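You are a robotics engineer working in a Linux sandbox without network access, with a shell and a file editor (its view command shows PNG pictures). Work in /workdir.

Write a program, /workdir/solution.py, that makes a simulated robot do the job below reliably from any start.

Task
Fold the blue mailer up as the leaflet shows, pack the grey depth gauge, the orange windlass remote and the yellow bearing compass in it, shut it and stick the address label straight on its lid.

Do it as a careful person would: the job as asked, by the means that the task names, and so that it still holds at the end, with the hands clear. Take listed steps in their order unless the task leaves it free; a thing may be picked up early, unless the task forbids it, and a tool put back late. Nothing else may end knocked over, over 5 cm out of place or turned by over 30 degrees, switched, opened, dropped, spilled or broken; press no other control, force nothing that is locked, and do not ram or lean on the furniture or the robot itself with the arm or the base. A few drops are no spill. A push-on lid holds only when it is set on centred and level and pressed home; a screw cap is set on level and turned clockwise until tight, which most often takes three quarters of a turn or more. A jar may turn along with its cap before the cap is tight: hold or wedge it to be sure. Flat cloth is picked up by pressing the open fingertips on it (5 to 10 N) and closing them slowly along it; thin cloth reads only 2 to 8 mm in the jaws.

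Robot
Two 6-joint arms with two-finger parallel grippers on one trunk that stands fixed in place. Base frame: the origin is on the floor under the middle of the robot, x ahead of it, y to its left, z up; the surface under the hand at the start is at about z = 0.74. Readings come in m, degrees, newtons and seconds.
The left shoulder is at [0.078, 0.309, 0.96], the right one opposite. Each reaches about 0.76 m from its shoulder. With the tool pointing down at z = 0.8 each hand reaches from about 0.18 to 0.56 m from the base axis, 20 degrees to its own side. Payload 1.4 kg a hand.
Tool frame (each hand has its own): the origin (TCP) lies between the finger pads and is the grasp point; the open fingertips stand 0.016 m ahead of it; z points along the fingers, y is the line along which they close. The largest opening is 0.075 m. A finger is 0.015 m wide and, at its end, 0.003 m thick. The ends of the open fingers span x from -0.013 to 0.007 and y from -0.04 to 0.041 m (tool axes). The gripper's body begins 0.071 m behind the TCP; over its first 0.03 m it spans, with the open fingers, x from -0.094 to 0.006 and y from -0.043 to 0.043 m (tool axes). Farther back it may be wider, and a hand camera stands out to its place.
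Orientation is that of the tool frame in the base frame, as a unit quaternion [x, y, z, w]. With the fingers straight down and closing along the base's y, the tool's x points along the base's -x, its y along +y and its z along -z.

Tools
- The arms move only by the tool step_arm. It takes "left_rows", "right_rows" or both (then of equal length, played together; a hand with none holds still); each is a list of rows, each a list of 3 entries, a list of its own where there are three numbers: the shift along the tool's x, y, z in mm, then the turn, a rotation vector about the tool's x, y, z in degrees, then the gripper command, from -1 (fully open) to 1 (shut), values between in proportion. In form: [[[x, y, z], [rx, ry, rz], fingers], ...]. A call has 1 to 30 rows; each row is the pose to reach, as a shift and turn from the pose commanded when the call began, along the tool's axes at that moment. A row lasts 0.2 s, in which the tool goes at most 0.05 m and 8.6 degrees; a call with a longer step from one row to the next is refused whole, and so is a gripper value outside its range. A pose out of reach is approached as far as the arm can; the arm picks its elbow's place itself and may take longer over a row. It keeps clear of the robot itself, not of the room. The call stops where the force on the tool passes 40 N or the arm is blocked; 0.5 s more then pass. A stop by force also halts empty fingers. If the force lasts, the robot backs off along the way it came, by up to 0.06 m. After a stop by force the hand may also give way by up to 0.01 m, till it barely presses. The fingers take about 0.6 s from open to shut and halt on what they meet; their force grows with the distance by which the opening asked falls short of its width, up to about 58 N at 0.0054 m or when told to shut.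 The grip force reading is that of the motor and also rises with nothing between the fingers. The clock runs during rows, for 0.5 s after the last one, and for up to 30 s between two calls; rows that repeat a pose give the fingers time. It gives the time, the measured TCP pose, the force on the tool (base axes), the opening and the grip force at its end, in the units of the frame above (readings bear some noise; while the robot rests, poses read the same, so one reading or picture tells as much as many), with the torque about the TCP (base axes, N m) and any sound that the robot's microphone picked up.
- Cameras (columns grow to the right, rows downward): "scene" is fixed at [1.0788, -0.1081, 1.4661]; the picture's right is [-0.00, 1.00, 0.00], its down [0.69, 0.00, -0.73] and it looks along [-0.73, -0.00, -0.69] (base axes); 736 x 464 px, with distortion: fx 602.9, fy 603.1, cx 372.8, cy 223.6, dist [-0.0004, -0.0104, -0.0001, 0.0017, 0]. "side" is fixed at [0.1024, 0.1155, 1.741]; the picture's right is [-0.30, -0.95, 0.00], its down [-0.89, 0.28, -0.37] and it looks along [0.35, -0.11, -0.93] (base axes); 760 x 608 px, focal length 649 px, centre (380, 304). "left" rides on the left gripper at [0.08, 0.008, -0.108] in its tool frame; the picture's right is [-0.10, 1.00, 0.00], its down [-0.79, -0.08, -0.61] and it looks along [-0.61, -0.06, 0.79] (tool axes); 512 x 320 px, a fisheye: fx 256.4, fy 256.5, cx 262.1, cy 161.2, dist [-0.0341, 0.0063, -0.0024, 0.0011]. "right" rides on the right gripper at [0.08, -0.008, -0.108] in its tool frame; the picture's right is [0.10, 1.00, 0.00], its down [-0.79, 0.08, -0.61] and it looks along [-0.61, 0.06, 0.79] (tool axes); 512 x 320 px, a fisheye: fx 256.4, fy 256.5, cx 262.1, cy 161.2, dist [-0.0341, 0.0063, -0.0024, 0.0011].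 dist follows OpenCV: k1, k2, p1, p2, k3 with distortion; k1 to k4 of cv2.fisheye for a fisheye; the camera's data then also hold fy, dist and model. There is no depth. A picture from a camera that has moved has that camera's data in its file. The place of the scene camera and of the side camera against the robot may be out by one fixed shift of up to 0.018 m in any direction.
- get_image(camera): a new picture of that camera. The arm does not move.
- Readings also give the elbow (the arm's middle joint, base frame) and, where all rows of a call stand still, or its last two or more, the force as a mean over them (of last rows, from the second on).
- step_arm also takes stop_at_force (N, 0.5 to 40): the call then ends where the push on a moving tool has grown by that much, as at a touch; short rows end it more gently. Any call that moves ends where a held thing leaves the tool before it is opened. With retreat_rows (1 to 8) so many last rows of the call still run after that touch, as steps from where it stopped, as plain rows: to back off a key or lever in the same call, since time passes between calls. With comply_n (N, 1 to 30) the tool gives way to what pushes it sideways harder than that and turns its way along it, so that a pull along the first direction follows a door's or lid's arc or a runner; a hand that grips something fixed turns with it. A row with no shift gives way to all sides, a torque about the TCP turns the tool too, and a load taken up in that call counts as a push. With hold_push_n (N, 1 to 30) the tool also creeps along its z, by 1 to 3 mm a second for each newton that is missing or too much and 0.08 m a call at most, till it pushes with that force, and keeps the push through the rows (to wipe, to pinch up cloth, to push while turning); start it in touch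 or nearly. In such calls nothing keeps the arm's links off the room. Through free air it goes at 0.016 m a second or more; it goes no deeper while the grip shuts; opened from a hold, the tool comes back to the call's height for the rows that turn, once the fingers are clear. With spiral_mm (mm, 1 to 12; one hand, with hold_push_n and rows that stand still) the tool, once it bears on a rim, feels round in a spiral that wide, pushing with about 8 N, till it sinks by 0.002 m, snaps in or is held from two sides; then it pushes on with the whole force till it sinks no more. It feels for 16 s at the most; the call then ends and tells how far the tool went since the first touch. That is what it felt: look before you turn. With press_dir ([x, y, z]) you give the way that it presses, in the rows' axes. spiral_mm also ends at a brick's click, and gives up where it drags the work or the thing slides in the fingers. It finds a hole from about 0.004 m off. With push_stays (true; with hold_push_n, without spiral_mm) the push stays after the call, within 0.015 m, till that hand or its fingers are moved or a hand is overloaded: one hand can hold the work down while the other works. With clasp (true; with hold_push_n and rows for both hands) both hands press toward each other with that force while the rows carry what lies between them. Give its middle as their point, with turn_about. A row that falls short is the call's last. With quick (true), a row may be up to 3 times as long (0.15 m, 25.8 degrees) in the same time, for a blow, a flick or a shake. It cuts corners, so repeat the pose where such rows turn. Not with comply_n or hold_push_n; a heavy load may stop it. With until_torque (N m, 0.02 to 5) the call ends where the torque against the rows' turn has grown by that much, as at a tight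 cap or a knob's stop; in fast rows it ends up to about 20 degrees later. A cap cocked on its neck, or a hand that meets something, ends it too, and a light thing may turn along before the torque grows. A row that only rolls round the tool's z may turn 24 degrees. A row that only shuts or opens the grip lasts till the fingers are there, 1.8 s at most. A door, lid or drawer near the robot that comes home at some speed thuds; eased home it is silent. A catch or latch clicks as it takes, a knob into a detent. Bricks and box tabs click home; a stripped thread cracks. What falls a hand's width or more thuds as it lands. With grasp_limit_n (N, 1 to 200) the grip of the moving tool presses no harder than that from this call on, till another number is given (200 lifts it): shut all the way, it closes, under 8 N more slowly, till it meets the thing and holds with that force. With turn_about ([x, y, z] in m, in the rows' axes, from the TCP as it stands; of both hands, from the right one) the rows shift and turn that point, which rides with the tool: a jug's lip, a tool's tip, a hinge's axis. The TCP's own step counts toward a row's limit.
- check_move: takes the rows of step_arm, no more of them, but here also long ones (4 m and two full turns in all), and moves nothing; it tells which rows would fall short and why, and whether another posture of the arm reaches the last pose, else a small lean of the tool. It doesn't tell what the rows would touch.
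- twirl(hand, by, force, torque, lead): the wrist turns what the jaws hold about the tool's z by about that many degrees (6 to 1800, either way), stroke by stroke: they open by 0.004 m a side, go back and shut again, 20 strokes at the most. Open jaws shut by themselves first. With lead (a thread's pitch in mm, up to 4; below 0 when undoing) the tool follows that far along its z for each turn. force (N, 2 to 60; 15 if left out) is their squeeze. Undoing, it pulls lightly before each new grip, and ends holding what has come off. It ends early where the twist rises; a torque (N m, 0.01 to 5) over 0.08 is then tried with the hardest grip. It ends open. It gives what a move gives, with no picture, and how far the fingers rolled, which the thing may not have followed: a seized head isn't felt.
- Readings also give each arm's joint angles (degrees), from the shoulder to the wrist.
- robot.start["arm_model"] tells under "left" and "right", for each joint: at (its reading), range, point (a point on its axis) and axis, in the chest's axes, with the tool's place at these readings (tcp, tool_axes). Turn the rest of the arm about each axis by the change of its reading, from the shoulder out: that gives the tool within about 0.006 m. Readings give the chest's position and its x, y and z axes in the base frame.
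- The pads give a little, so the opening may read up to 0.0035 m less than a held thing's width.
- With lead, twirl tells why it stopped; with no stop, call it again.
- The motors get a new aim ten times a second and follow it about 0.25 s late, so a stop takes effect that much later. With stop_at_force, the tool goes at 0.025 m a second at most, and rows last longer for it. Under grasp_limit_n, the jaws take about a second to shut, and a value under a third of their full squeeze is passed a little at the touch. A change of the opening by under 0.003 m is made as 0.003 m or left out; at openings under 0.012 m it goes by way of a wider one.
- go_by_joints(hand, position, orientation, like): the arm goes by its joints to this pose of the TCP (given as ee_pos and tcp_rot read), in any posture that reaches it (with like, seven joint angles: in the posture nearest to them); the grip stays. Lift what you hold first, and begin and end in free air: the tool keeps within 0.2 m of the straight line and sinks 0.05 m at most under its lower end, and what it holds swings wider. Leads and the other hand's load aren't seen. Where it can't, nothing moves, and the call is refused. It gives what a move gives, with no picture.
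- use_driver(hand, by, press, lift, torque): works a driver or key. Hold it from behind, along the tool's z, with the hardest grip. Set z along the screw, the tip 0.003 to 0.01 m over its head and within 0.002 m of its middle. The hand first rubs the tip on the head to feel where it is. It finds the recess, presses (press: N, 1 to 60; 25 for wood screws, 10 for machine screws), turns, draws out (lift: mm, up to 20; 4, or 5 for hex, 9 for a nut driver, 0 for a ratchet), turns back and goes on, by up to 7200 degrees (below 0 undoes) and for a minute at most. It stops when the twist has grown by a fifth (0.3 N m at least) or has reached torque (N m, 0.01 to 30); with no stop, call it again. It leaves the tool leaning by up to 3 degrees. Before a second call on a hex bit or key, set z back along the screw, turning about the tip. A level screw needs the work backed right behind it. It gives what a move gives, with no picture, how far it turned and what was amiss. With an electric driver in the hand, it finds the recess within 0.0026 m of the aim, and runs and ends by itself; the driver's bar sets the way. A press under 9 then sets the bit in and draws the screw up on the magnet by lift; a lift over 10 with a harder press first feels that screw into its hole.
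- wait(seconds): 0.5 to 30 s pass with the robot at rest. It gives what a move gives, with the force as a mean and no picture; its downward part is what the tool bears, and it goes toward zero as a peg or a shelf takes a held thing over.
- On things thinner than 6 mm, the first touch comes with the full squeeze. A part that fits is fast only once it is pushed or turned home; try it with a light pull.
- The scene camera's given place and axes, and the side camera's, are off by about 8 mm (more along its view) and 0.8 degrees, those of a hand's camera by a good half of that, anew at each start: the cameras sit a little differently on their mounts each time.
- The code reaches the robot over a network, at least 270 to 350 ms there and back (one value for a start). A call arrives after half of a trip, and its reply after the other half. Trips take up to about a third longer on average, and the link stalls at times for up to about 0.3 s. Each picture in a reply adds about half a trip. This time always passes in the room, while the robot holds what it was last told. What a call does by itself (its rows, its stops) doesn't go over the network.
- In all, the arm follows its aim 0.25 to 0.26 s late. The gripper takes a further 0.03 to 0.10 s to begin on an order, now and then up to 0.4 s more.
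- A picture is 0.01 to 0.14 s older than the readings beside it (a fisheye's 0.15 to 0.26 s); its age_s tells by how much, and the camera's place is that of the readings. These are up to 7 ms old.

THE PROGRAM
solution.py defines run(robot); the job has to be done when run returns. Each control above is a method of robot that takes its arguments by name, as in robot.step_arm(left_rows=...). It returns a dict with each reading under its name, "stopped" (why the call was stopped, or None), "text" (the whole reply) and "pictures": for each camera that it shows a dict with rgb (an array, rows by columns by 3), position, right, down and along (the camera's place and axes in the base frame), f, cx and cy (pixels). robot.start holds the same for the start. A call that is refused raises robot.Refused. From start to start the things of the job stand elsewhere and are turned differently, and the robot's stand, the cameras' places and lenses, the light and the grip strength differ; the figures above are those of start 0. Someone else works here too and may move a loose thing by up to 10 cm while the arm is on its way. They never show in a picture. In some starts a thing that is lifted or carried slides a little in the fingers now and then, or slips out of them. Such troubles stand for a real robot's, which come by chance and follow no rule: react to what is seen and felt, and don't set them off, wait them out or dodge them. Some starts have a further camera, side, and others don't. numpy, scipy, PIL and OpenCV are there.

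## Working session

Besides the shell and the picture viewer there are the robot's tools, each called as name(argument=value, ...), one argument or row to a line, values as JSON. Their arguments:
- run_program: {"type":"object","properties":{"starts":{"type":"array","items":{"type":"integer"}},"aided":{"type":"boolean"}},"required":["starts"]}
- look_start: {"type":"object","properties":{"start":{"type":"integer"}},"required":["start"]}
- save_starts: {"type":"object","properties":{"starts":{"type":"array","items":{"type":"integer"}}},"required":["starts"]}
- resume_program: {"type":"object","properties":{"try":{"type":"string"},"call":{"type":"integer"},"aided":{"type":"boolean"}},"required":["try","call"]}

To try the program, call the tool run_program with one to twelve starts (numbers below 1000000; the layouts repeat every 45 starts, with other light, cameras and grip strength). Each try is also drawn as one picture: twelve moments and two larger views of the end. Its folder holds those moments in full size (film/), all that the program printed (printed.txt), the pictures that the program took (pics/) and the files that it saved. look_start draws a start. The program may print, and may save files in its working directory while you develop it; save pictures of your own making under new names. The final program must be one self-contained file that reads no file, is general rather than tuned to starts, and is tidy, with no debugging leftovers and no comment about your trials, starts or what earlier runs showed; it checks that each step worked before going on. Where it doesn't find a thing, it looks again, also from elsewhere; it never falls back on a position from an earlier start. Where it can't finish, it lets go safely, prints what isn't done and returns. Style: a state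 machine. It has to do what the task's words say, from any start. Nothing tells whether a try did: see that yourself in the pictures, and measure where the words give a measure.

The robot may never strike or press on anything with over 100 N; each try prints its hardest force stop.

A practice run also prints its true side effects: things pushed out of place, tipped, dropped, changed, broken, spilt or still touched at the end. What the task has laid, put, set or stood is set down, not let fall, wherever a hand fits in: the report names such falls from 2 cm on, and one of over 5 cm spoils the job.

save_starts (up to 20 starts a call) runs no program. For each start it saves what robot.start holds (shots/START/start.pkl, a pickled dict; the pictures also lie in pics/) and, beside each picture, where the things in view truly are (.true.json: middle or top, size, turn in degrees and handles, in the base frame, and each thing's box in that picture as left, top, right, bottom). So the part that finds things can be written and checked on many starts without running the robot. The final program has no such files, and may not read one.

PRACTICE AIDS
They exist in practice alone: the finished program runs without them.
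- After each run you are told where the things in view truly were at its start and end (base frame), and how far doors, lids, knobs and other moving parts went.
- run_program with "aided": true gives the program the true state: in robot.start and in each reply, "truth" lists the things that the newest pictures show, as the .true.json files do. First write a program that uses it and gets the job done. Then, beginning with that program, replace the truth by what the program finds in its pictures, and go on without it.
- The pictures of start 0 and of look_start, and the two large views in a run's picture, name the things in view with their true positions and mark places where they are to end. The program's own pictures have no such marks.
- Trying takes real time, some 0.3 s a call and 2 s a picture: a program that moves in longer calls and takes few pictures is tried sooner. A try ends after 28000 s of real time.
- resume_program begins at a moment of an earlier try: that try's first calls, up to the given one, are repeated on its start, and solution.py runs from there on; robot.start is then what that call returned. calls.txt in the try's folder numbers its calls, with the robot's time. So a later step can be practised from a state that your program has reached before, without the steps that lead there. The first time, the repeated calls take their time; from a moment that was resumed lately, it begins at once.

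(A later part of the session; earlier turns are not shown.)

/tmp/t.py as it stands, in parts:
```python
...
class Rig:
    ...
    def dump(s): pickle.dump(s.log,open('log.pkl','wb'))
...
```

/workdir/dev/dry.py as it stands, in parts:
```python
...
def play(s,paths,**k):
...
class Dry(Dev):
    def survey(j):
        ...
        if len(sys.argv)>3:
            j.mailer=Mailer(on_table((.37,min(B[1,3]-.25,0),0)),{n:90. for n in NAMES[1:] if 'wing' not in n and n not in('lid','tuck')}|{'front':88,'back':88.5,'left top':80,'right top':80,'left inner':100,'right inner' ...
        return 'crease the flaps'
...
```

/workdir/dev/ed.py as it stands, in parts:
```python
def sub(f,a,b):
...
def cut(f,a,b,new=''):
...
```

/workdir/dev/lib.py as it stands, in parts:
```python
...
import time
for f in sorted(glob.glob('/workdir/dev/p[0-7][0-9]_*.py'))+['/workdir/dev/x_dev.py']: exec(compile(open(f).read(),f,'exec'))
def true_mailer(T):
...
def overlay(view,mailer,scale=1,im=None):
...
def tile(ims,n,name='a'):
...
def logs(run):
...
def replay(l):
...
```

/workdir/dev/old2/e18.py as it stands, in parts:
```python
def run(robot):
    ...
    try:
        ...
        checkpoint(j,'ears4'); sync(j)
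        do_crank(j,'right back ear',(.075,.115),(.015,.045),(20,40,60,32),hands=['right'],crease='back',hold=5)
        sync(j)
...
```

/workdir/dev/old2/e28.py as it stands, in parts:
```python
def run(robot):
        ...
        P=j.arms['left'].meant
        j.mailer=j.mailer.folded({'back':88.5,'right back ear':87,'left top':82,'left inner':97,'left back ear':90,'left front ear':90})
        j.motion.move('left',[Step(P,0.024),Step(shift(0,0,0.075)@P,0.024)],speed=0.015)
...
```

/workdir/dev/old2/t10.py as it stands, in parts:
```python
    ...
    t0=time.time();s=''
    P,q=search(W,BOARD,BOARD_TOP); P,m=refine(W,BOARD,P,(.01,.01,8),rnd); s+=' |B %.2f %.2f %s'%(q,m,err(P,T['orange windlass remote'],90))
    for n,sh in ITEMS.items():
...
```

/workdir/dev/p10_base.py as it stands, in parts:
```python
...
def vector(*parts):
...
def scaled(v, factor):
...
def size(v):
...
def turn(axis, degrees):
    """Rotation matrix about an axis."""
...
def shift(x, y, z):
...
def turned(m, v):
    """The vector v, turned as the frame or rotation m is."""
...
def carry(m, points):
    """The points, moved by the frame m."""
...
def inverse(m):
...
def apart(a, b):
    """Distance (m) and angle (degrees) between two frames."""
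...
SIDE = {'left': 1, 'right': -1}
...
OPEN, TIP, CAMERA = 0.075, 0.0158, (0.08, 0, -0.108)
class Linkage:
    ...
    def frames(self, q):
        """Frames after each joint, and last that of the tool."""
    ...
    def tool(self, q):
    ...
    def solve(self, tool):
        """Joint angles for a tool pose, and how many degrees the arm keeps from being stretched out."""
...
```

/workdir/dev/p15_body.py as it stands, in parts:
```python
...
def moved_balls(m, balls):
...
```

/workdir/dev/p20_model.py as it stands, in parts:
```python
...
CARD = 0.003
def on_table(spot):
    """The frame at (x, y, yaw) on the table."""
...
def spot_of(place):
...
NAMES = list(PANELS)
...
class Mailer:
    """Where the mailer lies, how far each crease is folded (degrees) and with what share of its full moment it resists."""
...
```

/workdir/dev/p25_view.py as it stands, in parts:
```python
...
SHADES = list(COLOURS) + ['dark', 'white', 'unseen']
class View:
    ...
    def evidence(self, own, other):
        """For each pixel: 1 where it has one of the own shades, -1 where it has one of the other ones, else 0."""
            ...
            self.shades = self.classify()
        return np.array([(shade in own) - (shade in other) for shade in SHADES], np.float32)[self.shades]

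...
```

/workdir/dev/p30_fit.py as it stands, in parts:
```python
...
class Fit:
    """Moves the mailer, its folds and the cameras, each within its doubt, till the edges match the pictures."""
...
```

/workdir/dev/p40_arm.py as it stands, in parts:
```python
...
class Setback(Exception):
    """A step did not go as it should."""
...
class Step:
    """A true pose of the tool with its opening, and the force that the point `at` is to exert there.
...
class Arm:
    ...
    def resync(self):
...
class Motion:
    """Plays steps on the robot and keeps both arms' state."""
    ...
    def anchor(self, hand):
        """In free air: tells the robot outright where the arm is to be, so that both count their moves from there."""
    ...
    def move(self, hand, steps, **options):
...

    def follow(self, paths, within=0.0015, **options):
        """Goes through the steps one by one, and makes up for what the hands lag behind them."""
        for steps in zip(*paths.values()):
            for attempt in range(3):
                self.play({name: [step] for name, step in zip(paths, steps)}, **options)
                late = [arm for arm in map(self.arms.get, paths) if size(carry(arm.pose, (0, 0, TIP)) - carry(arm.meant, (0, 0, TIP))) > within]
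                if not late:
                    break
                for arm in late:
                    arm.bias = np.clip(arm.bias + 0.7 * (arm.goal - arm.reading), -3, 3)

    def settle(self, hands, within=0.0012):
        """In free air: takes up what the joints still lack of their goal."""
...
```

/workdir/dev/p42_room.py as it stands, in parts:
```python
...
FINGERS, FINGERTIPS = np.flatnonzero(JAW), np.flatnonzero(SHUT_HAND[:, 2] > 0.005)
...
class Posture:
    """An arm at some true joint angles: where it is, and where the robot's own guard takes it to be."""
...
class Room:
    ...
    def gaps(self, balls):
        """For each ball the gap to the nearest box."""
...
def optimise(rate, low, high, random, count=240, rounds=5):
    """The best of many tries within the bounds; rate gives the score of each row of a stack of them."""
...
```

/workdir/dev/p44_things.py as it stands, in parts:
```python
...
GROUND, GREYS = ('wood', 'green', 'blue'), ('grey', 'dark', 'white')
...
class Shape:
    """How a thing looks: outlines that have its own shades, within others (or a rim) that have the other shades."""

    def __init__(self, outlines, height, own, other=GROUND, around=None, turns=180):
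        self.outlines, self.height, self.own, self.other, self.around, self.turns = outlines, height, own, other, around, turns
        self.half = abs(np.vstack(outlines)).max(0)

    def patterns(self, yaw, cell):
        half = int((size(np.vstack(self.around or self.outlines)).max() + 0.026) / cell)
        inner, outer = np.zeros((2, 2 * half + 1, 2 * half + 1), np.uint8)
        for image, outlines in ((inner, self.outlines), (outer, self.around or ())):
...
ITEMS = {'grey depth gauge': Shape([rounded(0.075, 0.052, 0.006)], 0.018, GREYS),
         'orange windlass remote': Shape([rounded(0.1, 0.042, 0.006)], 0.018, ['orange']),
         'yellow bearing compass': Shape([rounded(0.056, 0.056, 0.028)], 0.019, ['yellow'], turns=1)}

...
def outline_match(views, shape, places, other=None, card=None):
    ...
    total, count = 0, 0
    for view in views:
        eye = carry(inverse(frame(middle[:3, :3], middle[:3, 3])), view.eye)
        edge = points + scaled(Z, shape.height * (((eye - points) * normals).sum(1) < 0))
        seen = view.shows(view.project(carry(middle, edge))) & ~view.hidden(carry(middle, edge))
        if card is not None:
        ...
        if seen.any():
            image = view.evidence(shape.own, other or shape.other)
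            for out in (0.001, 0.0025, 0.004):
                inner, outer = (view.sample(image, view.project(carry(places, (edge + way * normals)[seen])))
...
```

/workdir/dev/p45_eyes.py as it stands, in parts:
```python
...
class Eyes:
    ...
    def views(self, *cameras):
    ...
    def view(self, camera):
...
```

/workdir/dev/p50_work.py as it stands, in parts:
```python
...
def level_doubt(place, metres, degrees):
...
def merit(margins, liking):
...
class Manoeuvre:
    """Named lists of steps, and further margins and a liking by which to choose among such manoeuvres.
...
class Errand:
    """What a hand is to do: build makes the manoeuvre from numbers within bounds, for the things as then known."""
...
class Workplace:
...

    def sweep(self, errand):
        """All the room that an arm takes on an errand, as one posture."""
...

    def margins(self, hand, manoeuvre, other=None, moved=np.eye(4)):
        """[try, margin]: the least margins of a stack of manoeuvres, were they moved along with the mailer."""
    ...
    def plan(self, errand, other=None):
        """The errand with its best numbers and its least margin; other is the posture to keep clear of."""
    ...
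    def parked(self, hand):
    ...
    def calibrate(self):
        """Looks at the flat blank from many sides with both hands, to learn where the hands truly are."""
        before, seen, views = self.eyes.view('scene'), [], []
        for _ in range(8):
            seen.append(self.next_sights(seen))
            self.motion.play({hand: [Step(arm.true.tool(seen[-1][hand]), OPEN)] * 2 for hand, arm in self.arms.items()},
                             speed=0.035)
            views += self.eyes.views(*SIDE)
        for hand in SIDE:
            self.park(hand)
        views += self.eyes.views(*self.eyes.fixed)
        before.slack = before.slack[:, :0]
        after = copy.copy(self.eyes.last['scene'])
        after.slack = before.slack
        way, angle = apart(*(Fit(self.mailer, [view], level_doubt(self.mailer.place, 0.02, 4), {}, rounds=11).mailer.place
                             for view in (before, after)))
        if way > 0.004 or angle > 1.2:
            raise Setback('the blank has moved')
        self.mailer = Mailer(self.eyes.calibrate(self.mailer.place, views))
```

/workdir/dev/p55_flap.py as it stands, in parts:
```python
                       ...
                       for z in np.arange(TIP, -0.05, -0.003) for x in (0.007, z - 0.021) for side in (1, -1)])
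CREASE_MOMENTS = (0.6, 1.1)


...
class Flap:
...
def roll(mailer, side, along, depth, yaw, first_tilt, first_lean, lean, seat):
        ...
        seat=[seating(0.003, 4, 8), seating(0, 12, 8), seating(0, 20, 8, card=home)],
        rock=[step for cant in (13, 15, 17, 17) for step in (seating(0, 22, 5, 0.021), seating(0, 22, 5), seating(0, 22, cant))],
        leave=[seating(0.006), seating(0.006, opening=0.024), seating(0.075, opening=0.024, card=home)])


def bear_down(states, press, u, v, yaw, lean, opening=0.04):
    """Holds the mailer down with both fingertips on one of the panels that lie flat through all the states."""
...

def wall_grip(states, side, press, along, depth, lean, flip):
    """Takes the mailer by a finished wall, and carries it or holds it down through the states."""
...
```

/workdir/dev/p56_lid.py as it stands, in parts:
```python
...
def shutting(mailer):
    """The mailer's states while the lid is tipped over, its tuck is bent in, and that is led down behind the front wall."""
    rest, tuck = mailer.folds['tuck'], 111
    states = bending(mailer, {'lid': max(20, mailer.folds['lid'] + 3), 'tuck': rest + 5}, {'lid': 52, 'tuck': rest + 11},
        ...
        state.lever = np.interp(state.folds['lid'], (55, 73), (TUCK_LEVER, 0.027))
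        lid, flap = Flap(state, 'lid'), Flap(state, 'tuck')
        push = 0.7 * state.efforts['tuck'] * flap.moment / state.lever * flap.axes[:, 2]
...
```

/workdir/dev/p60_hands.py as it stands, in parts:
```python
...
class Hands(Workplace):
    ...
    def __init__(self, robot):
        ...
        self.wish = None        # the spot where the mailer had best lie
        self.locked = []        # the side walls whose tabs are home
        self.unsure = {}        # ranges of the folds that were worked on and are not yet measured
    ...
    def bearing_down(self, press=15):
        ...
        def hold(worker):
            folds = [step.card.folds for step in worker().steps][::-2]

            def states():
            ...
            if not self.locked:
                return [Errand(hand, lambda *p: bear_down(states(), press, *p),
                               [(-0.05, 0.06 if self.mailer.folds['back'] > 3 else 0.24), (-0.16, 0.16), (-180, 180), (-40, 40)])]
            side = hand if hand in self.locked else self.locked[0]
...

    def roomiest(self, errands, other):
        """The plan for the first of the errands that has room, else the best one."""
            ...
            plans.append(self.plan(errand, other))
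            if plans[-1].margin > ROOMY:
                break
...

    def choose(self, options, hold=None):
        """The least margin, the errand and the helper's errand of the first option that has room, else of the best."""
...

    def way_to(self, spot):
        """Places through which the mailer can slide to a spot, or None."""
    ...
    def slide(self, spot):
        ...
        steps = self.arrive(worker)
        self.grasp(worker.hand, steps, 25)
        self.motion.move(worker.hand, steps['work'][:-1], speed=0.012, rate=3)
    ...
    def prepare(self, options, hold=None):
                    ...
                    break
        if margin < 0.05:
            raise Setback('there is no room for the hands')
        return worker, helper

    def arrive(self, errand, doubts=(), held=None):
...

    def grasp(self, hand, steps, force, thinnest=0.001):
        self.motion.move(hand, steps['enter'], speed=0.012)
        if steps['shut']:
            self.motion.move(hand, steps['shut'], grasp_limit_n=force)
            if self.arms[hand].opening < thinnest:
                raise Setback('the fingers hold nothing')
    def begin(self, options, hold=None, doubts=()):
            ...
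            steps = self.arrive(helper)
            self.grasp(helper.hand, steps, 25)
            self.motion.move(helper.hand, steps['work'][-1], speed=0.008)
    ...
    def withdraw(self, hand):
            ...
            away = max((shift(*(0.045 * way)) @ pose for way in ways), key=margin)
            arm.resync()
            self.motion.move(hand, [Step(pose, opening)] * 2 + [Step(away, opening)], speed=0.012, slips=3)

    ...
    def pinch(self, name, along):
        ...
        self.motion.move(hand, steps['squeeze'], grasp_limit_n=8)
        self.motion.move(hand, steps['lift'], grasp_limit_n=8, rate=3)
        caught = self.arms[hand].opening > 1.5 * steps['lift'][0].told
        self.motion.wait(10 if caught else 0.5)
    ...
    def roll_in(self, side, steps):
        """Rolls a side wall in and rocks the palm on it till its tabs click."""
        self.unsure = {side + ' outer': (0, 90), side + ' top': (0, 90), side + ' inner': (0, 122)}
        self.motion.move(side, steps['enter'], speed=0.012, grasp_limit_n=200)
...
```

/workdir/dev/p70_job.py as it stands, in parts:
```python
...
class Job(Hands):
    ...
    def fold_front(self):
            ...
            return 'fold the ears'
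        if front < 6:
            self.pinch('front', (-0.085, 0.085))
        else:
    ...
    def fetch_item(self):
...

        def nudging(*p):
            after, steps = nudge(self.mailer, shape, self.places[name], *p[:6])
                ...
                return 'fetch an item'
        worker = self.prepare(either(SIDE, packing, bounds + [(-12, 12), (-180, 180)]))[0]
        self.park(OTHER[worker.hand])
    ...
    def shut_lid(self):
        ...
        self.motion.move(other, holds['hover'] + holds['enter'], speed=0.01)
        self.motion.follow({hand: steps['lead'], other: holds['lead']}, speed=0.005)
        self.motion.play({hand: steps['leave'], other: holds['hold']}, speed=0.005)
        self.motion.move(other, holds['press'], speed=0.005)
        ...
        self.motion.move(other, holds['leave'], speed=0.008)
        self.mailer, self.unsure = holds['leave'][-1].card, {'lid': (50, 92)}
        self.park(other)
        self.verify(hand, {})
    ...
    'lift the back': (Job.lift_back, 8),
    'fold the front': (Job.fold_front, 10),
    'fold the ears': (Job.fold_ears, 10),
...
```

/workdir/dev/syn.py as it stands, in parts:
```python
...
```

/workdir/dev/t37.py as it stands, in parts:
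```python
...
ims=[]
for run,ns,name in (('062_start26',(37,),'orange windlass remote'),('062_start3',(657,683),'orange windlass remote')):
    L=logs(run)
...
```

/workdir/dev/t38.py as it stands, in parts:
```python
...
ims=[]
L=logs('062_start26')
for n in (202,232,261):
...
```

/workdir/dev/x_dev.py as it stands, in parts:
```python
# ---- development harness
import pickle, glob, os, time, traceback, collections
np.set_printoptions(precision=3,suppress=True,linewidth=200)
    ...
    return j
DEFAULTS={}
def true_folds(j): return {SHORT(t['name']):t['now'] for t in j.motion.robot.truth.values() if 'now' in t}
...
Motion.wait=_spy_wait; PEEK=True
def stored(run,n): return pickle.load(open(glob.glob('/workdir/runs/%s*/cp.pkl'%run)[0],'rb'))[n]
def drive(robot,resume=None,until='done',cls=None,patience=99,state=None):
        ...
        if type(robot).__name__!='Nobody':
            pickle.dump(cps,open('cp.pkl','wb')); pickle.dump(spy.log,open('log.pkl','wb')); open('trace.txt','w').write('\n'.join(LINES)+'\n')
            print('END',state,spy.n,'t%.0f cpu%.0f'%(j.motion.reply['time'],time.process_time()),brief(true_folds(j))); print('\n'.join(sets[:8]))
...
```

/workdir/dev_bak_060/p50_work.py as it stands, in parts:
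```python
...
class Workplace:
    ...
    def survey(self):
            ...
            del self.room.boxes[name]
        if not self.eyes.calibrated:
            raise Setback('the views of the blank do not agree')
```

```bash
cd /workdir/dev; export OMP_NUM_THREADS=1 OPENBLAS_NUM_THREADS=1; python3 - <<'E'
from ed import *
# survey
cut('p50_work.py',"        before, seen, views = self.eyes.view('scene'), [], []","        self.mailer = Mailer(self.eyes.calibrate(","""        before, seen, views = self.eyes.view('scene'), [], []
        for _ in range(8):
            seen.append(self.next_sights(seen))
            try:
                self.motion.play({hand: [Step(arm.true.tool(seen[-1][hand]), OPEN)] * 2 for hand, arm in self.arms.items()},
                                 speed=0.035)
            except Setback:
                for hand in SIDE:
                    self.motion.anchor(hand)
            views += self.eyes.views(*SIDE)
        for hand in SIDE:
            self.park(hand)
        views += self.eyes.views(*self.eyes.fixed)
        first, after = Fit(self.mailer, [before], np.zeros((6, 0)), {}, rounds=11).views[0], copy.copy(self.eyes.last['scene'])
        after.pose, after.slack = first.pose, first.slack[:, :0]
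        fit = Fit(self.mailer, [after], level_doubt(self.mailer.place, 0.02, 4), {}, rounds=11)
        way, angle = apart(self.mailer.place, fit.mailer.place)
        if way > 0.005 or angle > 1.5 or fit.quality < 0.35:
            raise Setback('the blank has moved')
""")
E
cat ed.py; sed -n '/def calibrate/,$p' p50_work.py | tail -8
cat > t39.py <<'E'
from lib import *
for run in ('062_start3','062_start19','062_start14','062_start26'):
    L=[l for l in logs(run) if l['n']<115 and l['cam']=='scene' and not l['state']['eyes']['calibrated'] and l['state']['mailer']]
    for a,b in zip(L,L[1:]):
        if 20<b['n']-a['n']<36:
            j,before=replay(a); _,after=replay(b)
            f=Fit(j.mailer,[before],np.zeros((6,0)),{},rounds=11); first=f.views[0]
            after.pose,after.slack=first.pose,first.slack[:,:0]
            fit=Fit(j.mailer,[after],level_doubt(j.mailer.place,0.02,4),{},rounds=11); print(run,a['n'],b['n'],np.round(apart(j.mailer.place,fit.mailer.place),4),'%.2f %.2f'%(f.quality,fit.quality),len(f.matched),len(fit.matched))
E
python3 t39.py
```

```text
def sub(f,a,b):
    s=open(f).read(); assert s.count(a)==1,(f,a,s.count(a)); open(f,'w').write(s.replace(a,b))
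def cut(f,a,b,new=''):
    s=open(f).read(); assert s.count(a)==1,(f,a,s.count(a)); i=s.index(a); k=s.index(b,i) if b else len(s); open(f,'w').write(s[:i]+new+s[k:])
        views += self.eyes.views(*self.eyes.fixed)
        first, after = Fit(self.mailer, [before], np.zeros((6, 0)), {}, rounds=11).views[0], copy.copy(self.eyes.last['scene'])
        after.pose, after.slack = first.pose, first.slack[:, :0]
        fit = Fit(self.mailer, [after], level_doubt(self.mailer.place, 0.02, 4), {}, rounds=11)
        way, angle = apart(self.mailer.place, fit.mailer.place)
        if way > 0.005 or angle > 1.5 or fit.quality < 0.35:
            raise Setback('the blank has moved')
        self.mailer = Mailer(self.eyes.calibrate(self.mailer.place, views))
062_start3 3 30 [0.    0.004] 0.87 0.88 404 404
062_start3 34 61 [0.    0.006] 0.86 0.88 404 404
062_start3 65 92 [0.    0.013] 0.86 0.89 404 404
062_start19 3 30 [0.001 0.25 ] 0.81 0.83 199 53
062_start19 34 61 [0.    0.007] 0.89 0.87 36 31
062_start19 85 112 [0.    0.044] 0.85 0.88 33 34
062_start14 3 31 [0.    0.013] 0.85 0.87 407 407
062_start26 3 30 [0.    0.039] 0.76 0.80 362 317
```

```bash
cd /workdir/dev; export OMP_NUM_THREADS=1 OPENBLAS_NUM_THREADS=1; cat > t39.py <<'E'
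from lib import *
L=[l for l in logs('062_start19') if l['cam']=='scene' and l['n'] in(3,30)]
ims=[]
for l in L:
    j,v=replay(l); ims.append(overlay(v,j.mailer))
tile(ims,2)
E
python3 t39.py
```

```text
(no output)
```

View /workdir/v/a.png

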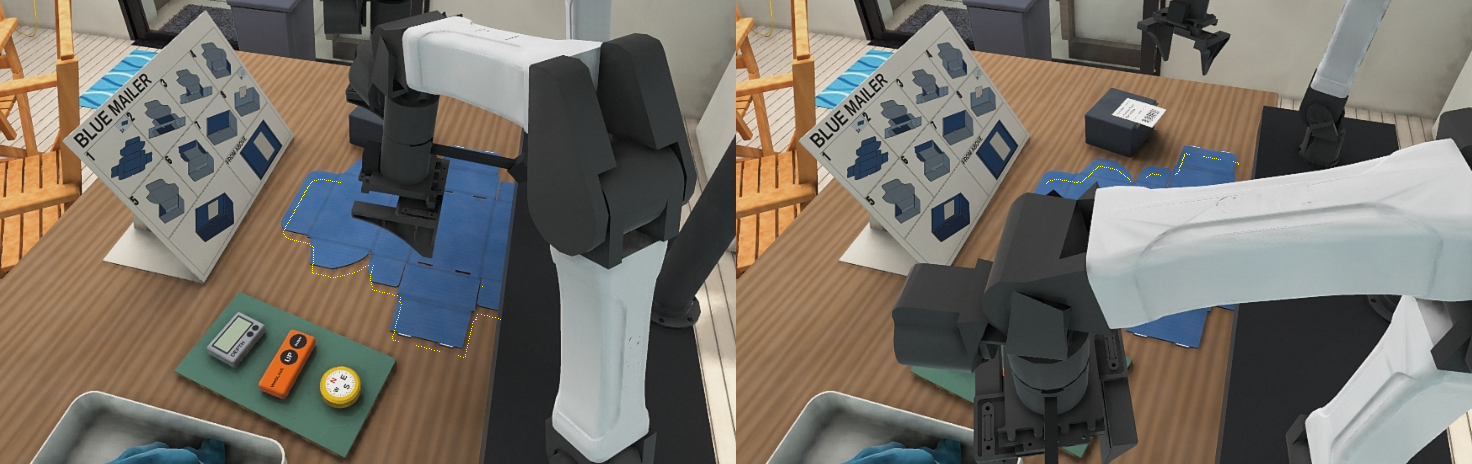

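```bash
cd /workdir/dev; export OMP_NUM_THREADS=1 OPENBLAS_NUM_THREADS=1; python3 - <<'E'
from ed import *
sub('p50_work.py',"if way > 0.005 or angle > 1.5 or fit.quality < 0.35:","if len(fit.matched) > 30 and (way > 0.005 or angle > 1.5 or fit.quality < 0.35):")
sub('p50_work.py',"self.eyes.calibrate(self.mailer.place, views))","self.eyes.calibrate(self.mailer.place, views + [before]))")
sub('p45_eyes.py',"""        for view in views:
            if view.camera in self.fixed:
                self.fixed[view.camera] = moved @ view.pose
""","""        for fit in sorted(fits, key=lambda fit: fit.score):
            if fit.views[0].camera in self.fixed:
                self.fixed[fit.views[0].camera] = moved @ fit.views[0].pose
""")
# item colours
sub('p44_things.py',"            image = view.evidence(shape.own, other or shape.other)\n","            image = view.evidence([*shape.own, *shape.sheen], other or shape.other)\n")
sub('p44_things.py','''    """How a thing looks: outlines that have its own shades, within others (or a rim) that have the other shades."""

    def __init__(self, outlines, height, own, other=GROUND, around=None, turns=180):
        self.outlines, self.height, self.own, self.other, self.around, self.turns = outlines, height, own, other, around, turns
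        self.half = abs(np.vstack(outlines)).max(0)
''','''    """How a thing looks: outlines that have its own shades, within others (or a rim) that have the other shades.

    sheen names the shades that its edge may also have, where it gleams or blurs into the ground.
    """

    def __init__(self, outlines, height, own, other=GROUND, around=None, turns=180, sheen=()):
        self.outlines, self.height, self.own, self.other, self.around, self.turns = outlines, height, own, other, around, turns
        self.half, self.sheen = abs(np.vstack(outlines)).max(0), sheen
''')
sub('p44_things.py',"0.018, ['orange']),","0.018, ['orange'], sheen=['wood']),")
sub('p44_things.py',"['yellow'], turns=1)}","['yellow'], turns=1, sheen=['wood', 'white'])}")
sub('p25_view.py',"np.array([(shade in own) - (shade in other) for shade in SHADES], np.float32)","np.array([-1 if shade in other else shade in own for shade in SHADES], np.float32)")
# withdraw, grasp
sub('p60_hands.py',"            arm.resync()\n            self.motion.move(hand, [Step(pose, opening)] * 2","            self.motion.move(hand, [Step(pose, opening)] * 2")
sub('p60_hands.py',"""    def grasp(self, hand, steps, force, thinnest=0.001):
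        self.motion.move(hand, steps['enter'], speed=0.012)
        if steps['shut']:
            self.motion.move(hand, steps['shut'], grasp_limit_n=force)
""","""    def grasp(self, hand, steps, force=25, thinnest=0.001):
        self.motion.move(hand, steps['enter'], speed=0.012)
        for limit in sorted({25, force}) if steps['shut'] else ():
            self.motion.move(hand, steps['shut'], grasp_limit_n=limit)
""")
sub('p60_hands.py',"self.grasp(worker.hand, steps, 25)","self.grasp(worker.hand, steps)")
sub('p60_hands.py',"self.grasp(helper.hand, steps, 25)","self.grasp(helper.hand, steps)")
# choose
cut('p60_hands.py',"    def choose(self, options, hold=None):","    def way_to(",'''    def team(self, errand, hold):
        """The least margin and the plans of a worker and its helper, who take turns to make room for each other."""
        teams, other = [], None
        for attempt in range(3):
            worker = self.plan(errand, other)
            if worker.margin < 0 and other is None:
                return worker.margin, worker, None
            helper = self.roomiest(hold(worker), self.sweep(worker))
            teams.append((min(worker.margin, helper.margin), worker, helper))
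            if helper.margin > min(teams[0][1].margin - 0.01, ROOMY) and worker.margin > min(teams[0][1].margin - 0.15, ROOMY):
                break
            other = self.sweep(self.roomiest(hold(worker), self.sweep(worker, 0.08)) if attempt == 0 else helper)
        return max(teams, key=lambda team: team[0])

    def choose(self, options, hold=None):
        """The least margin, the errand and the helper's errand of the first option that has room, else of the best."""
        best = (-np.inf,)
        for errand, *others in options:
            if hold:
                margin, worker, helper = self.team(errand, hold)
            else:
                worker, helper = self.plan(errand, self.parked(OTHER[errand.hand])), None
                margin = worker.margin
            margin = min([margin] + [self.plan(other).margin for other in others if margin > 0])
            best = max(best, (margin, worker, helper), key=lambda choice: choice[0])
            if margin > ROOMY:
                break
        return best

    def station(self, errands):
        """The errands' least margin with the mailer at the spot that suits them best, and that spot."""
        balls, back, start = card_balls(self.mailer), inverse(self.mailer.place), spot_of(self.mailer.place)
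        cuts = np.cumsum([3] + [len(errand.bounds) for errand in errands[:-1]])
        lack = min(self.room.gaps(moved_balls(self.mailer.place, balls)).min(), 0)

        def margins(tries):
            spots, *numbers = np.split(tries, cuts, 1)
            places, halfway = on_table(spots), on_table((spots + start) / 2)
            return np.column_stack(
                [self.room.gaps(moved_balls(places, balls)).min(1) / 0.008,
                 (self.room.gaps(moved_balls(halfway, balls)).min(1) - lack) / 0.008 + 1.5]
                + [self.margins(errand.hand, errand.build(*own.T), None, places @ back) for errand, own in zip(errands, numbers)])

        wish = self.wish + self.cramped * self.random.uniform(-1, 1, 3) * (0.04, 0.05, 25)
        bounds = [(0.26, 0.44), (wish[1] - 0.12, wish[1] + 0.1), (-35, 30)]
        best = optimise(lambda tries: merit(margins(tries), -size((tries[:, :3] - wish) / (0.15, 0.5, 80))),
                        *zip(*bounds + [bound for errand in errands for bound in errand.bounds]), self.random, 360, 8)[0]
        return margins(best[None]).min(), best[:3]

''')
sub('p60_hands.py',"""        if margin < 0.05:
            raise Setback('there is no room for the hands')
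        return worker, helper
""","""        self.cramped = margin < 0.05
        if self.cramped:
            raise Setback('there is no room for the hands')
        return worker, helper
""")
sub('p60_hands.py',"        self.locked = [] ","        self.cramped = False    # whether the last errand found no room, so that another spot is to be tried\n        self.locked = [] ")
cut('p50_work.py',"    def sweep(self, errand):","    def margins(",'''    def sweep(self, errand, around=None):
        """All the room that an arm takes on an errand, as one posture; or else only so much room around its fingers."""
        manoeuvre = errand()
        arm, steps = self.arms[errand.hand], manoeuvre.steps[manoeuvre.alone:]
        posture = Posture(arm, np.array([arm.true.solve(step.pose)[0] for step in steps]),
                          np.array([step.opening for step in steps]))
        keep = [0] if around else np.r_[0:len(FINGERS):3, len(FINGERS):posture.balls.shape[1]]
        posture.balls, posture.told = (balls[:, keep].reshape(-1, 4) + (0, 0, 0, around or 0) for balls in (posture.balls, posture.told))
        return posture

''')
# helper in line
cut('p55_flap.py',"def bear_down(states, press, u, v, yaw, lean, opening=0.04):","def wall_grip(",'''def bear_down(states, pushes, press, u, v, yaw, lean, opening):
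    """Holds the mailer down with both fingertips on one of the panels that lie flat through all the states.

    Only the friction under the fingertips keeps the worker's pushes from swivelling the mailer about them.
    """
    flat = np.all([state.frames()[:, 2, 2] > 0.99 for state in states], 0)
    panels = [name for name in ('floor', 'back', 'lid', 'left outer', 'right outer') if flat[NAMES.index(name)]]
    pose = states[0].place @ tool_at(leaning(yaw, 0, lean), vector(u, v, CARD), vector(corner(lean), 0, TIP))
    across = scaled(turned(turn(Z, yaw), Y)[..., :2], opening / 2 + 0.002)
    tips = vector(u, v) + np.array([across, -across])
    inside = np.max([depth_inside(name, tips).min(0) for name in panels], 0)
    swivel = np.max([abs(cross(step.at - pose[..., :3, 3], step.force)[..., 2] + step.moment[2]) for step in pushes], 0)
    return Manoeuvre(
        margins=[(inside - 0.003) / 0.006, 2 - 2 * swivel / (TABLE_FRICTION * press * opening / 2)], liking=-0.1 * (abs(v) > 0.1),
        hover=[Step(shift(0, 0, 0.025) @ pose, opening, card=states[0])], enter=[Step(pose, opening)], shut=[],
        work=[Step(pose, opening, -press * Z, card=state, touch=panels) for state in states],
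        leave=[Step(pose, opening), Step(shift(0, 0, 0.025) @ pose, opening, card=states[-1])])


''')
sub('p55_flap.py',"CREASE_MOMENTS = (0.6, 1.1)\n","CREASE_MOMENTS, TABLE_FRICTION = (0.6, 1.1), 0.6\n")
sub('p60_hands.py',"""            folds = [step.card.folds for step in worker().steps][::-2]
""","""            pushes = worker().steps
            folds = [step.card.folds for step in pushes][::-2]
""")
sub('p60_hands.py',"""lambda *p: bear_down(states(), press, *p),
                               [(-0.05, 0.06 if self.mailer.folds['back'] > 3 else 0.24), (-0.16, 0.16), (-180, 180), (-40, 40)])]""","""lambda *p: bear_down(states(), pushes, press, *p), [
                    (-0.05, 0.06 if self.mailer.folds['back'] > 3 else 0.24), (-0.16, 0.16), (-180, 180), (-40, 40), (0.035, 0.07)])]""")
# nudge
cut('p70_job.py',"        def nudging(*p):","        worker = self.prepare(either(SIDE, packing",'''        def nudging(times):
            def build(face, offset, length, *p):
                after, steps = nudge(self.mailer, shape, self.places[name], face, offset, length, *p[:3])
                low = moved_balls(shift(0, 0, 0.02) @ after, item_balls(shape) - (0, 0, 0.009, 0))
                steps.margins = [self.room.gaps(low).min(-1) / 0.004 + 1]
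                return fetching(steps, taking(nudge(self.mailer, shape, self.places[name], face, offset, times * length, *p[:3])[0], *p[3:]))
            return Errand('left', build, [(0, 3.99), (-0.75, 0.75), (0.015, 0.04)] + ANY_LEAN + bounds)

        if self.choose(either(SIDE, lambda *p: taking(self.places[name], *p), bounds))[0] < 0.3:
            pusher = self.roomiest(map(nudging, (1, 2, 3)), self.parked('right'), 0.2)
            if pusher.margin > 0.05:
                steps = self.approach(name, pusher)
                self.motion.move('left', steps['enter'] + steps['work'] + steps['leave'], speed=0.006)
                self.note(name, nudge(self.mailer, shape, self.places[name], *pusher.numbers[:6])[0])
                return 'fetch an item'
''')
sub('p60_hands.py',"def roomiest(self, errands, other):","def roomiest(self, errands, other, enough=ROOMY):")
sub('p60_hands.py',"if plans[-1].margin > ROOMY:","if plans[-1].margin > enough:")
sub('p70_job.py',"        if front < 6:\n            self.pinch('front'","        if front < 17:\n            self.pinch('front'")
sub('x_dev.py',"DEFAULTS={}","DEFAULTS={'cramped':False}")
E
cat > t39.py <<'E'
from syn import *
F={'front':20,'back':36,'left back ear':88,'right back ear':88,'left inner':14,'right inner':14}
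class Stop(Exception): pass
def arrive(s,*a,**k): raise Stop
Dry.arrive=arrive
for i,spot in ((3,(0.36,-0.06,27)),(14,(0.385,-0.036,14)),(26,(0.39,-0.02,-10)),(24,(0.385,-0.208,5)),(6,(0.33,-0.06,10))):
    j=state(i,spot,F); print(i)
    try: j.fold_front()
    except (Stop,Setback) as e: print(repr(e))
E
python3 t39.py
```

```text
3
  choose 0.6 r [-0.085, 0.019, -115.346, -15.287, 14.614, -123.9, -13.657, 37.283] [1.1 2.  2.  1.9 1.8 1.2 1. ] help 0.6 [0.03, -0.06, -114.74, -35.69, 0.04] 22s
Stop()
14
  choose 0.5 l [-0.085, 0.019, -101.332, -20.905, -13.322, -137.858, -42.883, 0.231] [4.5 1.3 2.  1.6 2.  1.4 0.9] help 0.5 [0.03, -0.12, -92.02, 2.35, 0.05] 23s
Stop()
26
  choose 0.7 l [0.036, 0.017, -73.386, -13.468, -36.363, -69.67, -3.711, -39.132]  help 0.7 [0.04, 0.0, 27.53, -1.07, 0.07] 19s
Stop()
24
  choose 0.6 l [0.044, 0.021, -80.706, -3.944, -37.56, -82.665, -26.313, -29.107] [5.5 0.6 2.  0.9 1.7 1.6 0.6] help 0.6 [0.03, 0.06, -58.98, 8.87, 0.04] 22s
Stop()
6
  choose 0.1 r [-0.085, 0.02, -99.294, 4.941, 25.799, -67.377, -37.212, 17.113] [1.3 0.1 2.  0.4 1.7 0.3 0.1] help 0.5 [0.03, -0.04, -16.64, -24.58, 0.07] 11s
  station 0.9 (0.357 -0.158 -31) r 2s
  choose 1.2 r [0.092, 0.041, 6.921, 0.314]  1s
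Stop()
```

```bash
cd /workdir/dev; export OMP_NUM_THREADS=1 OPENBLAS_NUM_THREADS=1; python3 - <<'E'
from ed import *
sub('p55_flap.py',"""    swivel = np.max([abs(cross(step.at - pose[..., :3, 3], step.force)[..., 2] + step.moment[2]) for step in pushes], 0)
""","""    swivel = np.max([abs(cross(step.at - pose[..., :3, 3], step.force)[..., 2] + step.moment[2])
                     for step in pushes if step.force[2] > -0.7 * size(step.force)], 0)
""")
E
python3 t39.py
```

```text
3
  choose 0.8 r [-0.05, 0.017, 65.922, 9.435, -23.84, 78.619, 16.063, -32.095]  help 0.8 [0.03, 0.0, -27.81, -10.07, 0.06] 7s
Stop()
14
  choose 0.9 r [-0.064, 0.019, 74.091, 17.38, -19.725, 66.429, 17.321, -45.0]  help 0.9 [0.04, -0.01, -23.36, -11.85, 0.07] 11s
Stop()
26
  choose 0.9 l [0.055, 0.02, -71.436, -15.405, -28.374, -72.278, -33.733, -27.62]  help 0.9 [0.03, 0.0, 30.64, -5.76, 0.07] 21s
Stop()
24
  choose 0.7 l [0.029, 0.019, -85.221, -10.447, -19.865, -82.775, -26.501, -42.461] [3.3 0.7 2.  1.  2.  2.  0.7] help 0.8 [0.03, 0.03, -83.02, 19.3, 0.04] 20s
Stop()
6
  choose 0.2 r [-0.076, 0.02, 80.074, -7.463, -42.198, 27.945, -23.592, -4.145] [1.3 0.2 2.  0.4 1.8 0.4 0.2] help 0.2 [0.0, 0.02, 0.1, 19.42, 0.07] 4s
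  station 0.9 (0.356 -0.156 -32) r 2s
  choose 1.2 r [0.093, 0.041, 8.618, 0.829]  1s
Stop()
```

```bash
cd /workdir/dev; export OMP_NUM_THREADS=1 OPENBLAS_NUM_THREADS=1; python3 - <<'E'
from ed import *
cut('p40_arm.py',"    def follow(self, paths","    def settle(",'''    def follow(self, paths, within=0.0015, **options):
        """Goes through the steps one by one, and makes up for what the first hand lags behind them."""
        arm = self.arms[next(iter(paths))]
        for steps in zip(*paths.values()):
            for attempt in range(3):
                self.play({name: [step] for name, step in zip(paths, steps)}, **options)
                if size(carry(arm.pose, (0, 0, TIP)) - carry(arm.meant, (0, 0, TIP))) < within:
                    break
                arm.bias = np.clip(arm.bias + 0.7 * (arm.goal - arm.reading), -3, 3)

''')
cut('p56_lid.py',"    rest, tuck = mailer.folds['tuck'], 111","        lid, flap = Flap(state, 'lid')","""    rest, start = mailer.folds['tuck'], mailer.folds['lid']
    over, tuck = max(50, start + 1), 119
    states = bending(mailer, {'lid': max(20, start + 0.5), 'tuck': rest + 5}, {'lid': over, 'tuck': rest + 11},
                     *({'lid': over + 0.5 * k, 'tuck': angle} for k, angle in enumerate((82, 95, 108, tuck), 1)),
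                     *({'lid': angle} for angle in (57, 61, 65, 68)), {'lid': 71, 'tuck': tuck - 4})
    for state in states:
        state.lever = np.interp(state.folds['lid'], (60, 71), (TUCK_LEVER, 0.031))
""")
cut('p70_job.py',"        self.motion.follow({hand: steps['lead'], other: holds['lead']}, speed=0.005)","        self.motion.play({hand: steps['leave']","""        bent = 1 + int(np.argmax([step.card.folds['tuck'] for step in steps['lead']]))
        self.motion.follow({hand: steps['lead'][:bent], other: holds['lead'][:bent]}, speed=0.005)
        self.mailer = steps['lead'][bent - 1].card
        self.look(self.eyes.views(*SIDE, 'scene'), 0.006, 2, {'lid': 4, 'tuck': 5})
        self.mailer = start.at(self.mailer.place)
        steps, holds = worker(), helper()
        self.mailer = holds['lead'][-1].card
        self.motion.follow({hand: steps['lead'][bent - 1:], other: holds['lead'][bent - 1:]}, speed=0.005)
""")
sub('p70_job.py',"holds['leave'][-1].card, {'lid': (50, 92)}\n","holds['leave'][-1].card, {'lid': (40, 92), 'tuck': (45, 100)}\n")
sub('p55_flap.py',"""        rock=[step for cant in (13, 15, 17, 17) for step in (seating(0, 22, 5, 0.021), seating(0, 22, 5), seating(0, 22, cant))],
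""","""        rock=[step for force, cant, gap in ((22, 13, 0.016), (22, 15, 0.016), (22, 17, 0.016), (28, 15, 0.016), (22, 13, 0.012),
                                            (12, 17, 0.016), (22, 22, 0.018), (32, 13, 0.014))
              for step in (seating(0, force, 5, 0.021), seating(0, force, 5, gap), seating(0, force, cant, gap))],
""")
sub('p60_hands.py',"        self.unsure = {side + ' outer': (0, 90), side + ' top'","        self.unsure |= {side + ' outer': (0, 90), side + ' top'")
sub('p60_hands.py',"""        self.motion.move(hand, steps['lift'], grasp_limit_n=8, rate=3)
""","""        for part in (steps['lift'][:4], steps['lift'][4:]):
            self.motion.move(hand, part, grasp_limit_n=8, rate=3)
""")
sub('p70_job.py',"'fold the front': (Job.fold_front, 10)","'fold the front': (Job.fold_front, 14)")
# logging
sub('x_dev.py',"def stored(run,n)",'''TRACED={'pinch','roll_in','shut_lid','lay_item','peel_label','lay_label'}
_order=Motion.order; CALLS=[]
def _spy_order(s,tool,**k):
    spy=s.robot; stack=[]; f=sys._getframe(1)
    while f: stack.append(f.f_code.co_name); f=f.f_back
    line=[fr.lineno for fr in traceback.extract_stack() if fr.name in TRACED|{'push_over','crank_over','squeeze_over'}]
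    try: _order(s,tool,**k)
    finally:
        if isinstance(spy,Spy) and spy.job is not None:
            j=spy.job; free=any(w in stack for w in('travel','settle','arrive','approach','recover','verify','prepare'))
            r=dict(n=spy.n,tool=tool,stack=stack[:8],line=line,t=s.reply['time'],stopped=s.reply['stopped'],args={a:b for a,b in k.items() if 'rows' not in a},rows={h:len(k.get(h+'_rows',())) for h in SIDE},
                arms={h:dict(pose=a.pose,meant=a.meant,aim=a.aim.copy(),goal=a.goal.copy(),reading=a.reading.copy(),load=np.array(a.load),force=a.force.copy(),opening=a.opening,grip=a.grip,squeeze=a.squeeze,moment=s.reply.get(h+'_moment')) for h,a in s.arms.items()},
                place=j.mailer.place if j.mailer else None)
            if PEEK and tool=='step_arm' and not free and (TRACED&set(stack) or 'push_over' in stack and 'front' in j.unsure):
                reply=spy.r.get_image(camera='scene'); spy.n+=1
                r['truth']=reply.get('truth'); spy.log.append(dict(n=spy.n,cam='scene',truth=r['truth'],state=freeze(j),peek=1))
            CALLS.append(r)
Motion.order=_spy_order
def stored(run,n)''')
sub('x_dev.py',"import pickle, glob,","import sys, pickle, glob,")
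sub('x_dev.py',"pickle.dump(spy.log,open('log.pkl','wb'));","pickle.dump(spy.log,open('log.pkl','wb')); pickle.dump(CALLS,open('calls.pkl','wb'));")
E
cat e40.py; (python3 dry.py "[6,11,24,33]" > /tmp/d1.txt 2>&1; cat /tmp/d1.txt)
```

```text
def run(robot): drive(robot,patience=4)
6 crease the flaps calls 12 slides 0 cpu 7 []
11 crease the flaps calls 29 slides 0 cpu 7 []
24 crease the flaps calls 20 slides 0 cpu 9 []
33 crease the flaps calls 28 slides 0 cpu 9 []
dev.py", line 114, in drive
    state=getattr(j,STATES[state][0].__name__)()
  File "/workdir/dev/p70_job.py", line 110, in crease_flaps
    self.push_over(ears[0], (0.075, 0.104), 148, 15)
    ~~~~~~~~~~~~~~^^^^^^^^^^^^^^^^^^^^^^^^^^^^^^^^^^
  File "/workdir/dev/p60_hands.py", line 288, in push_over
    worker, steps = self.begin(either(hands_for(name), lambda *p: push(states(), name, *p), [along, (0.016, 0.022)] + 2 * ANY_LEAN),
                    ~~~~~~~~~~^^^^^^^^^^^^^^^^^^^^^^^^^^^^^^^^^^^^^^^^^^^^^^^^^^^^^^^^^^^^^^^^^^^^^^^^^^^^^^^^^^^^^^^^^^^^^^^^^^^^^^
                               self.bearing_down(press), {name: 3})
                               ^^^^^^^^^^^^^^^^^^^^^^^^^^^^^^^^^^^^
  File "/workdir/dev/p60_hands.py", line 216, in begin
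    self.grasp(helper.hand, steps)
    ~~~~~~~~~~^^^^^^^^^^^^^^^^^^^^
TypeError: Dry.grasp() missing 1 required positional argument: 'force'

dev.py", line 114, in drive
    state=getattr(j,STATES[state][0].__name__)()
  File "/workdir/dev/p70_job.py", line 110, in crease_flaps
    self.push_over(ears[0], (0.075, 0.104), 148, 15)
    ~~~~~~~~~~~~~~^^^^^^^^^^^^^^^^^^^^^^^^^^^^^^^^^^
  File "/workdir/dev/p60_hands.py", line 288, in push_over
    worker, steps = self.begin(either(hands_for(name), lambda *p: push(states(), name, *p), [along, (0.016, 0.022)] + 2 * ANY_LEAN),
                    ~~~~~~~~~~^^^^^^^^^^^^^^^^^^^^^^^^^^^^^^^^^^^^^^^^^^^^^^^^^^^^^^^^^^^^^^^^^^^^^^^^^^^^^^^^^^^^^^^^^^^^^^^^^^^^^^
                               self.bearing_down(press), {name: 3})
                               ^^^^^^^^^^^^^^^^^^^^^^^^^^^^^^^^^^^^
  File "/workdir/dev/p60_hands.py", line 216, in begin
    self.grasp(helper.hand, steps)
    ~~~~~~~~~~^^^^^^^^^^^^^^^^^^^^
TypeError: Dry.grasp() missing 1 required positional argument: 'force'
```

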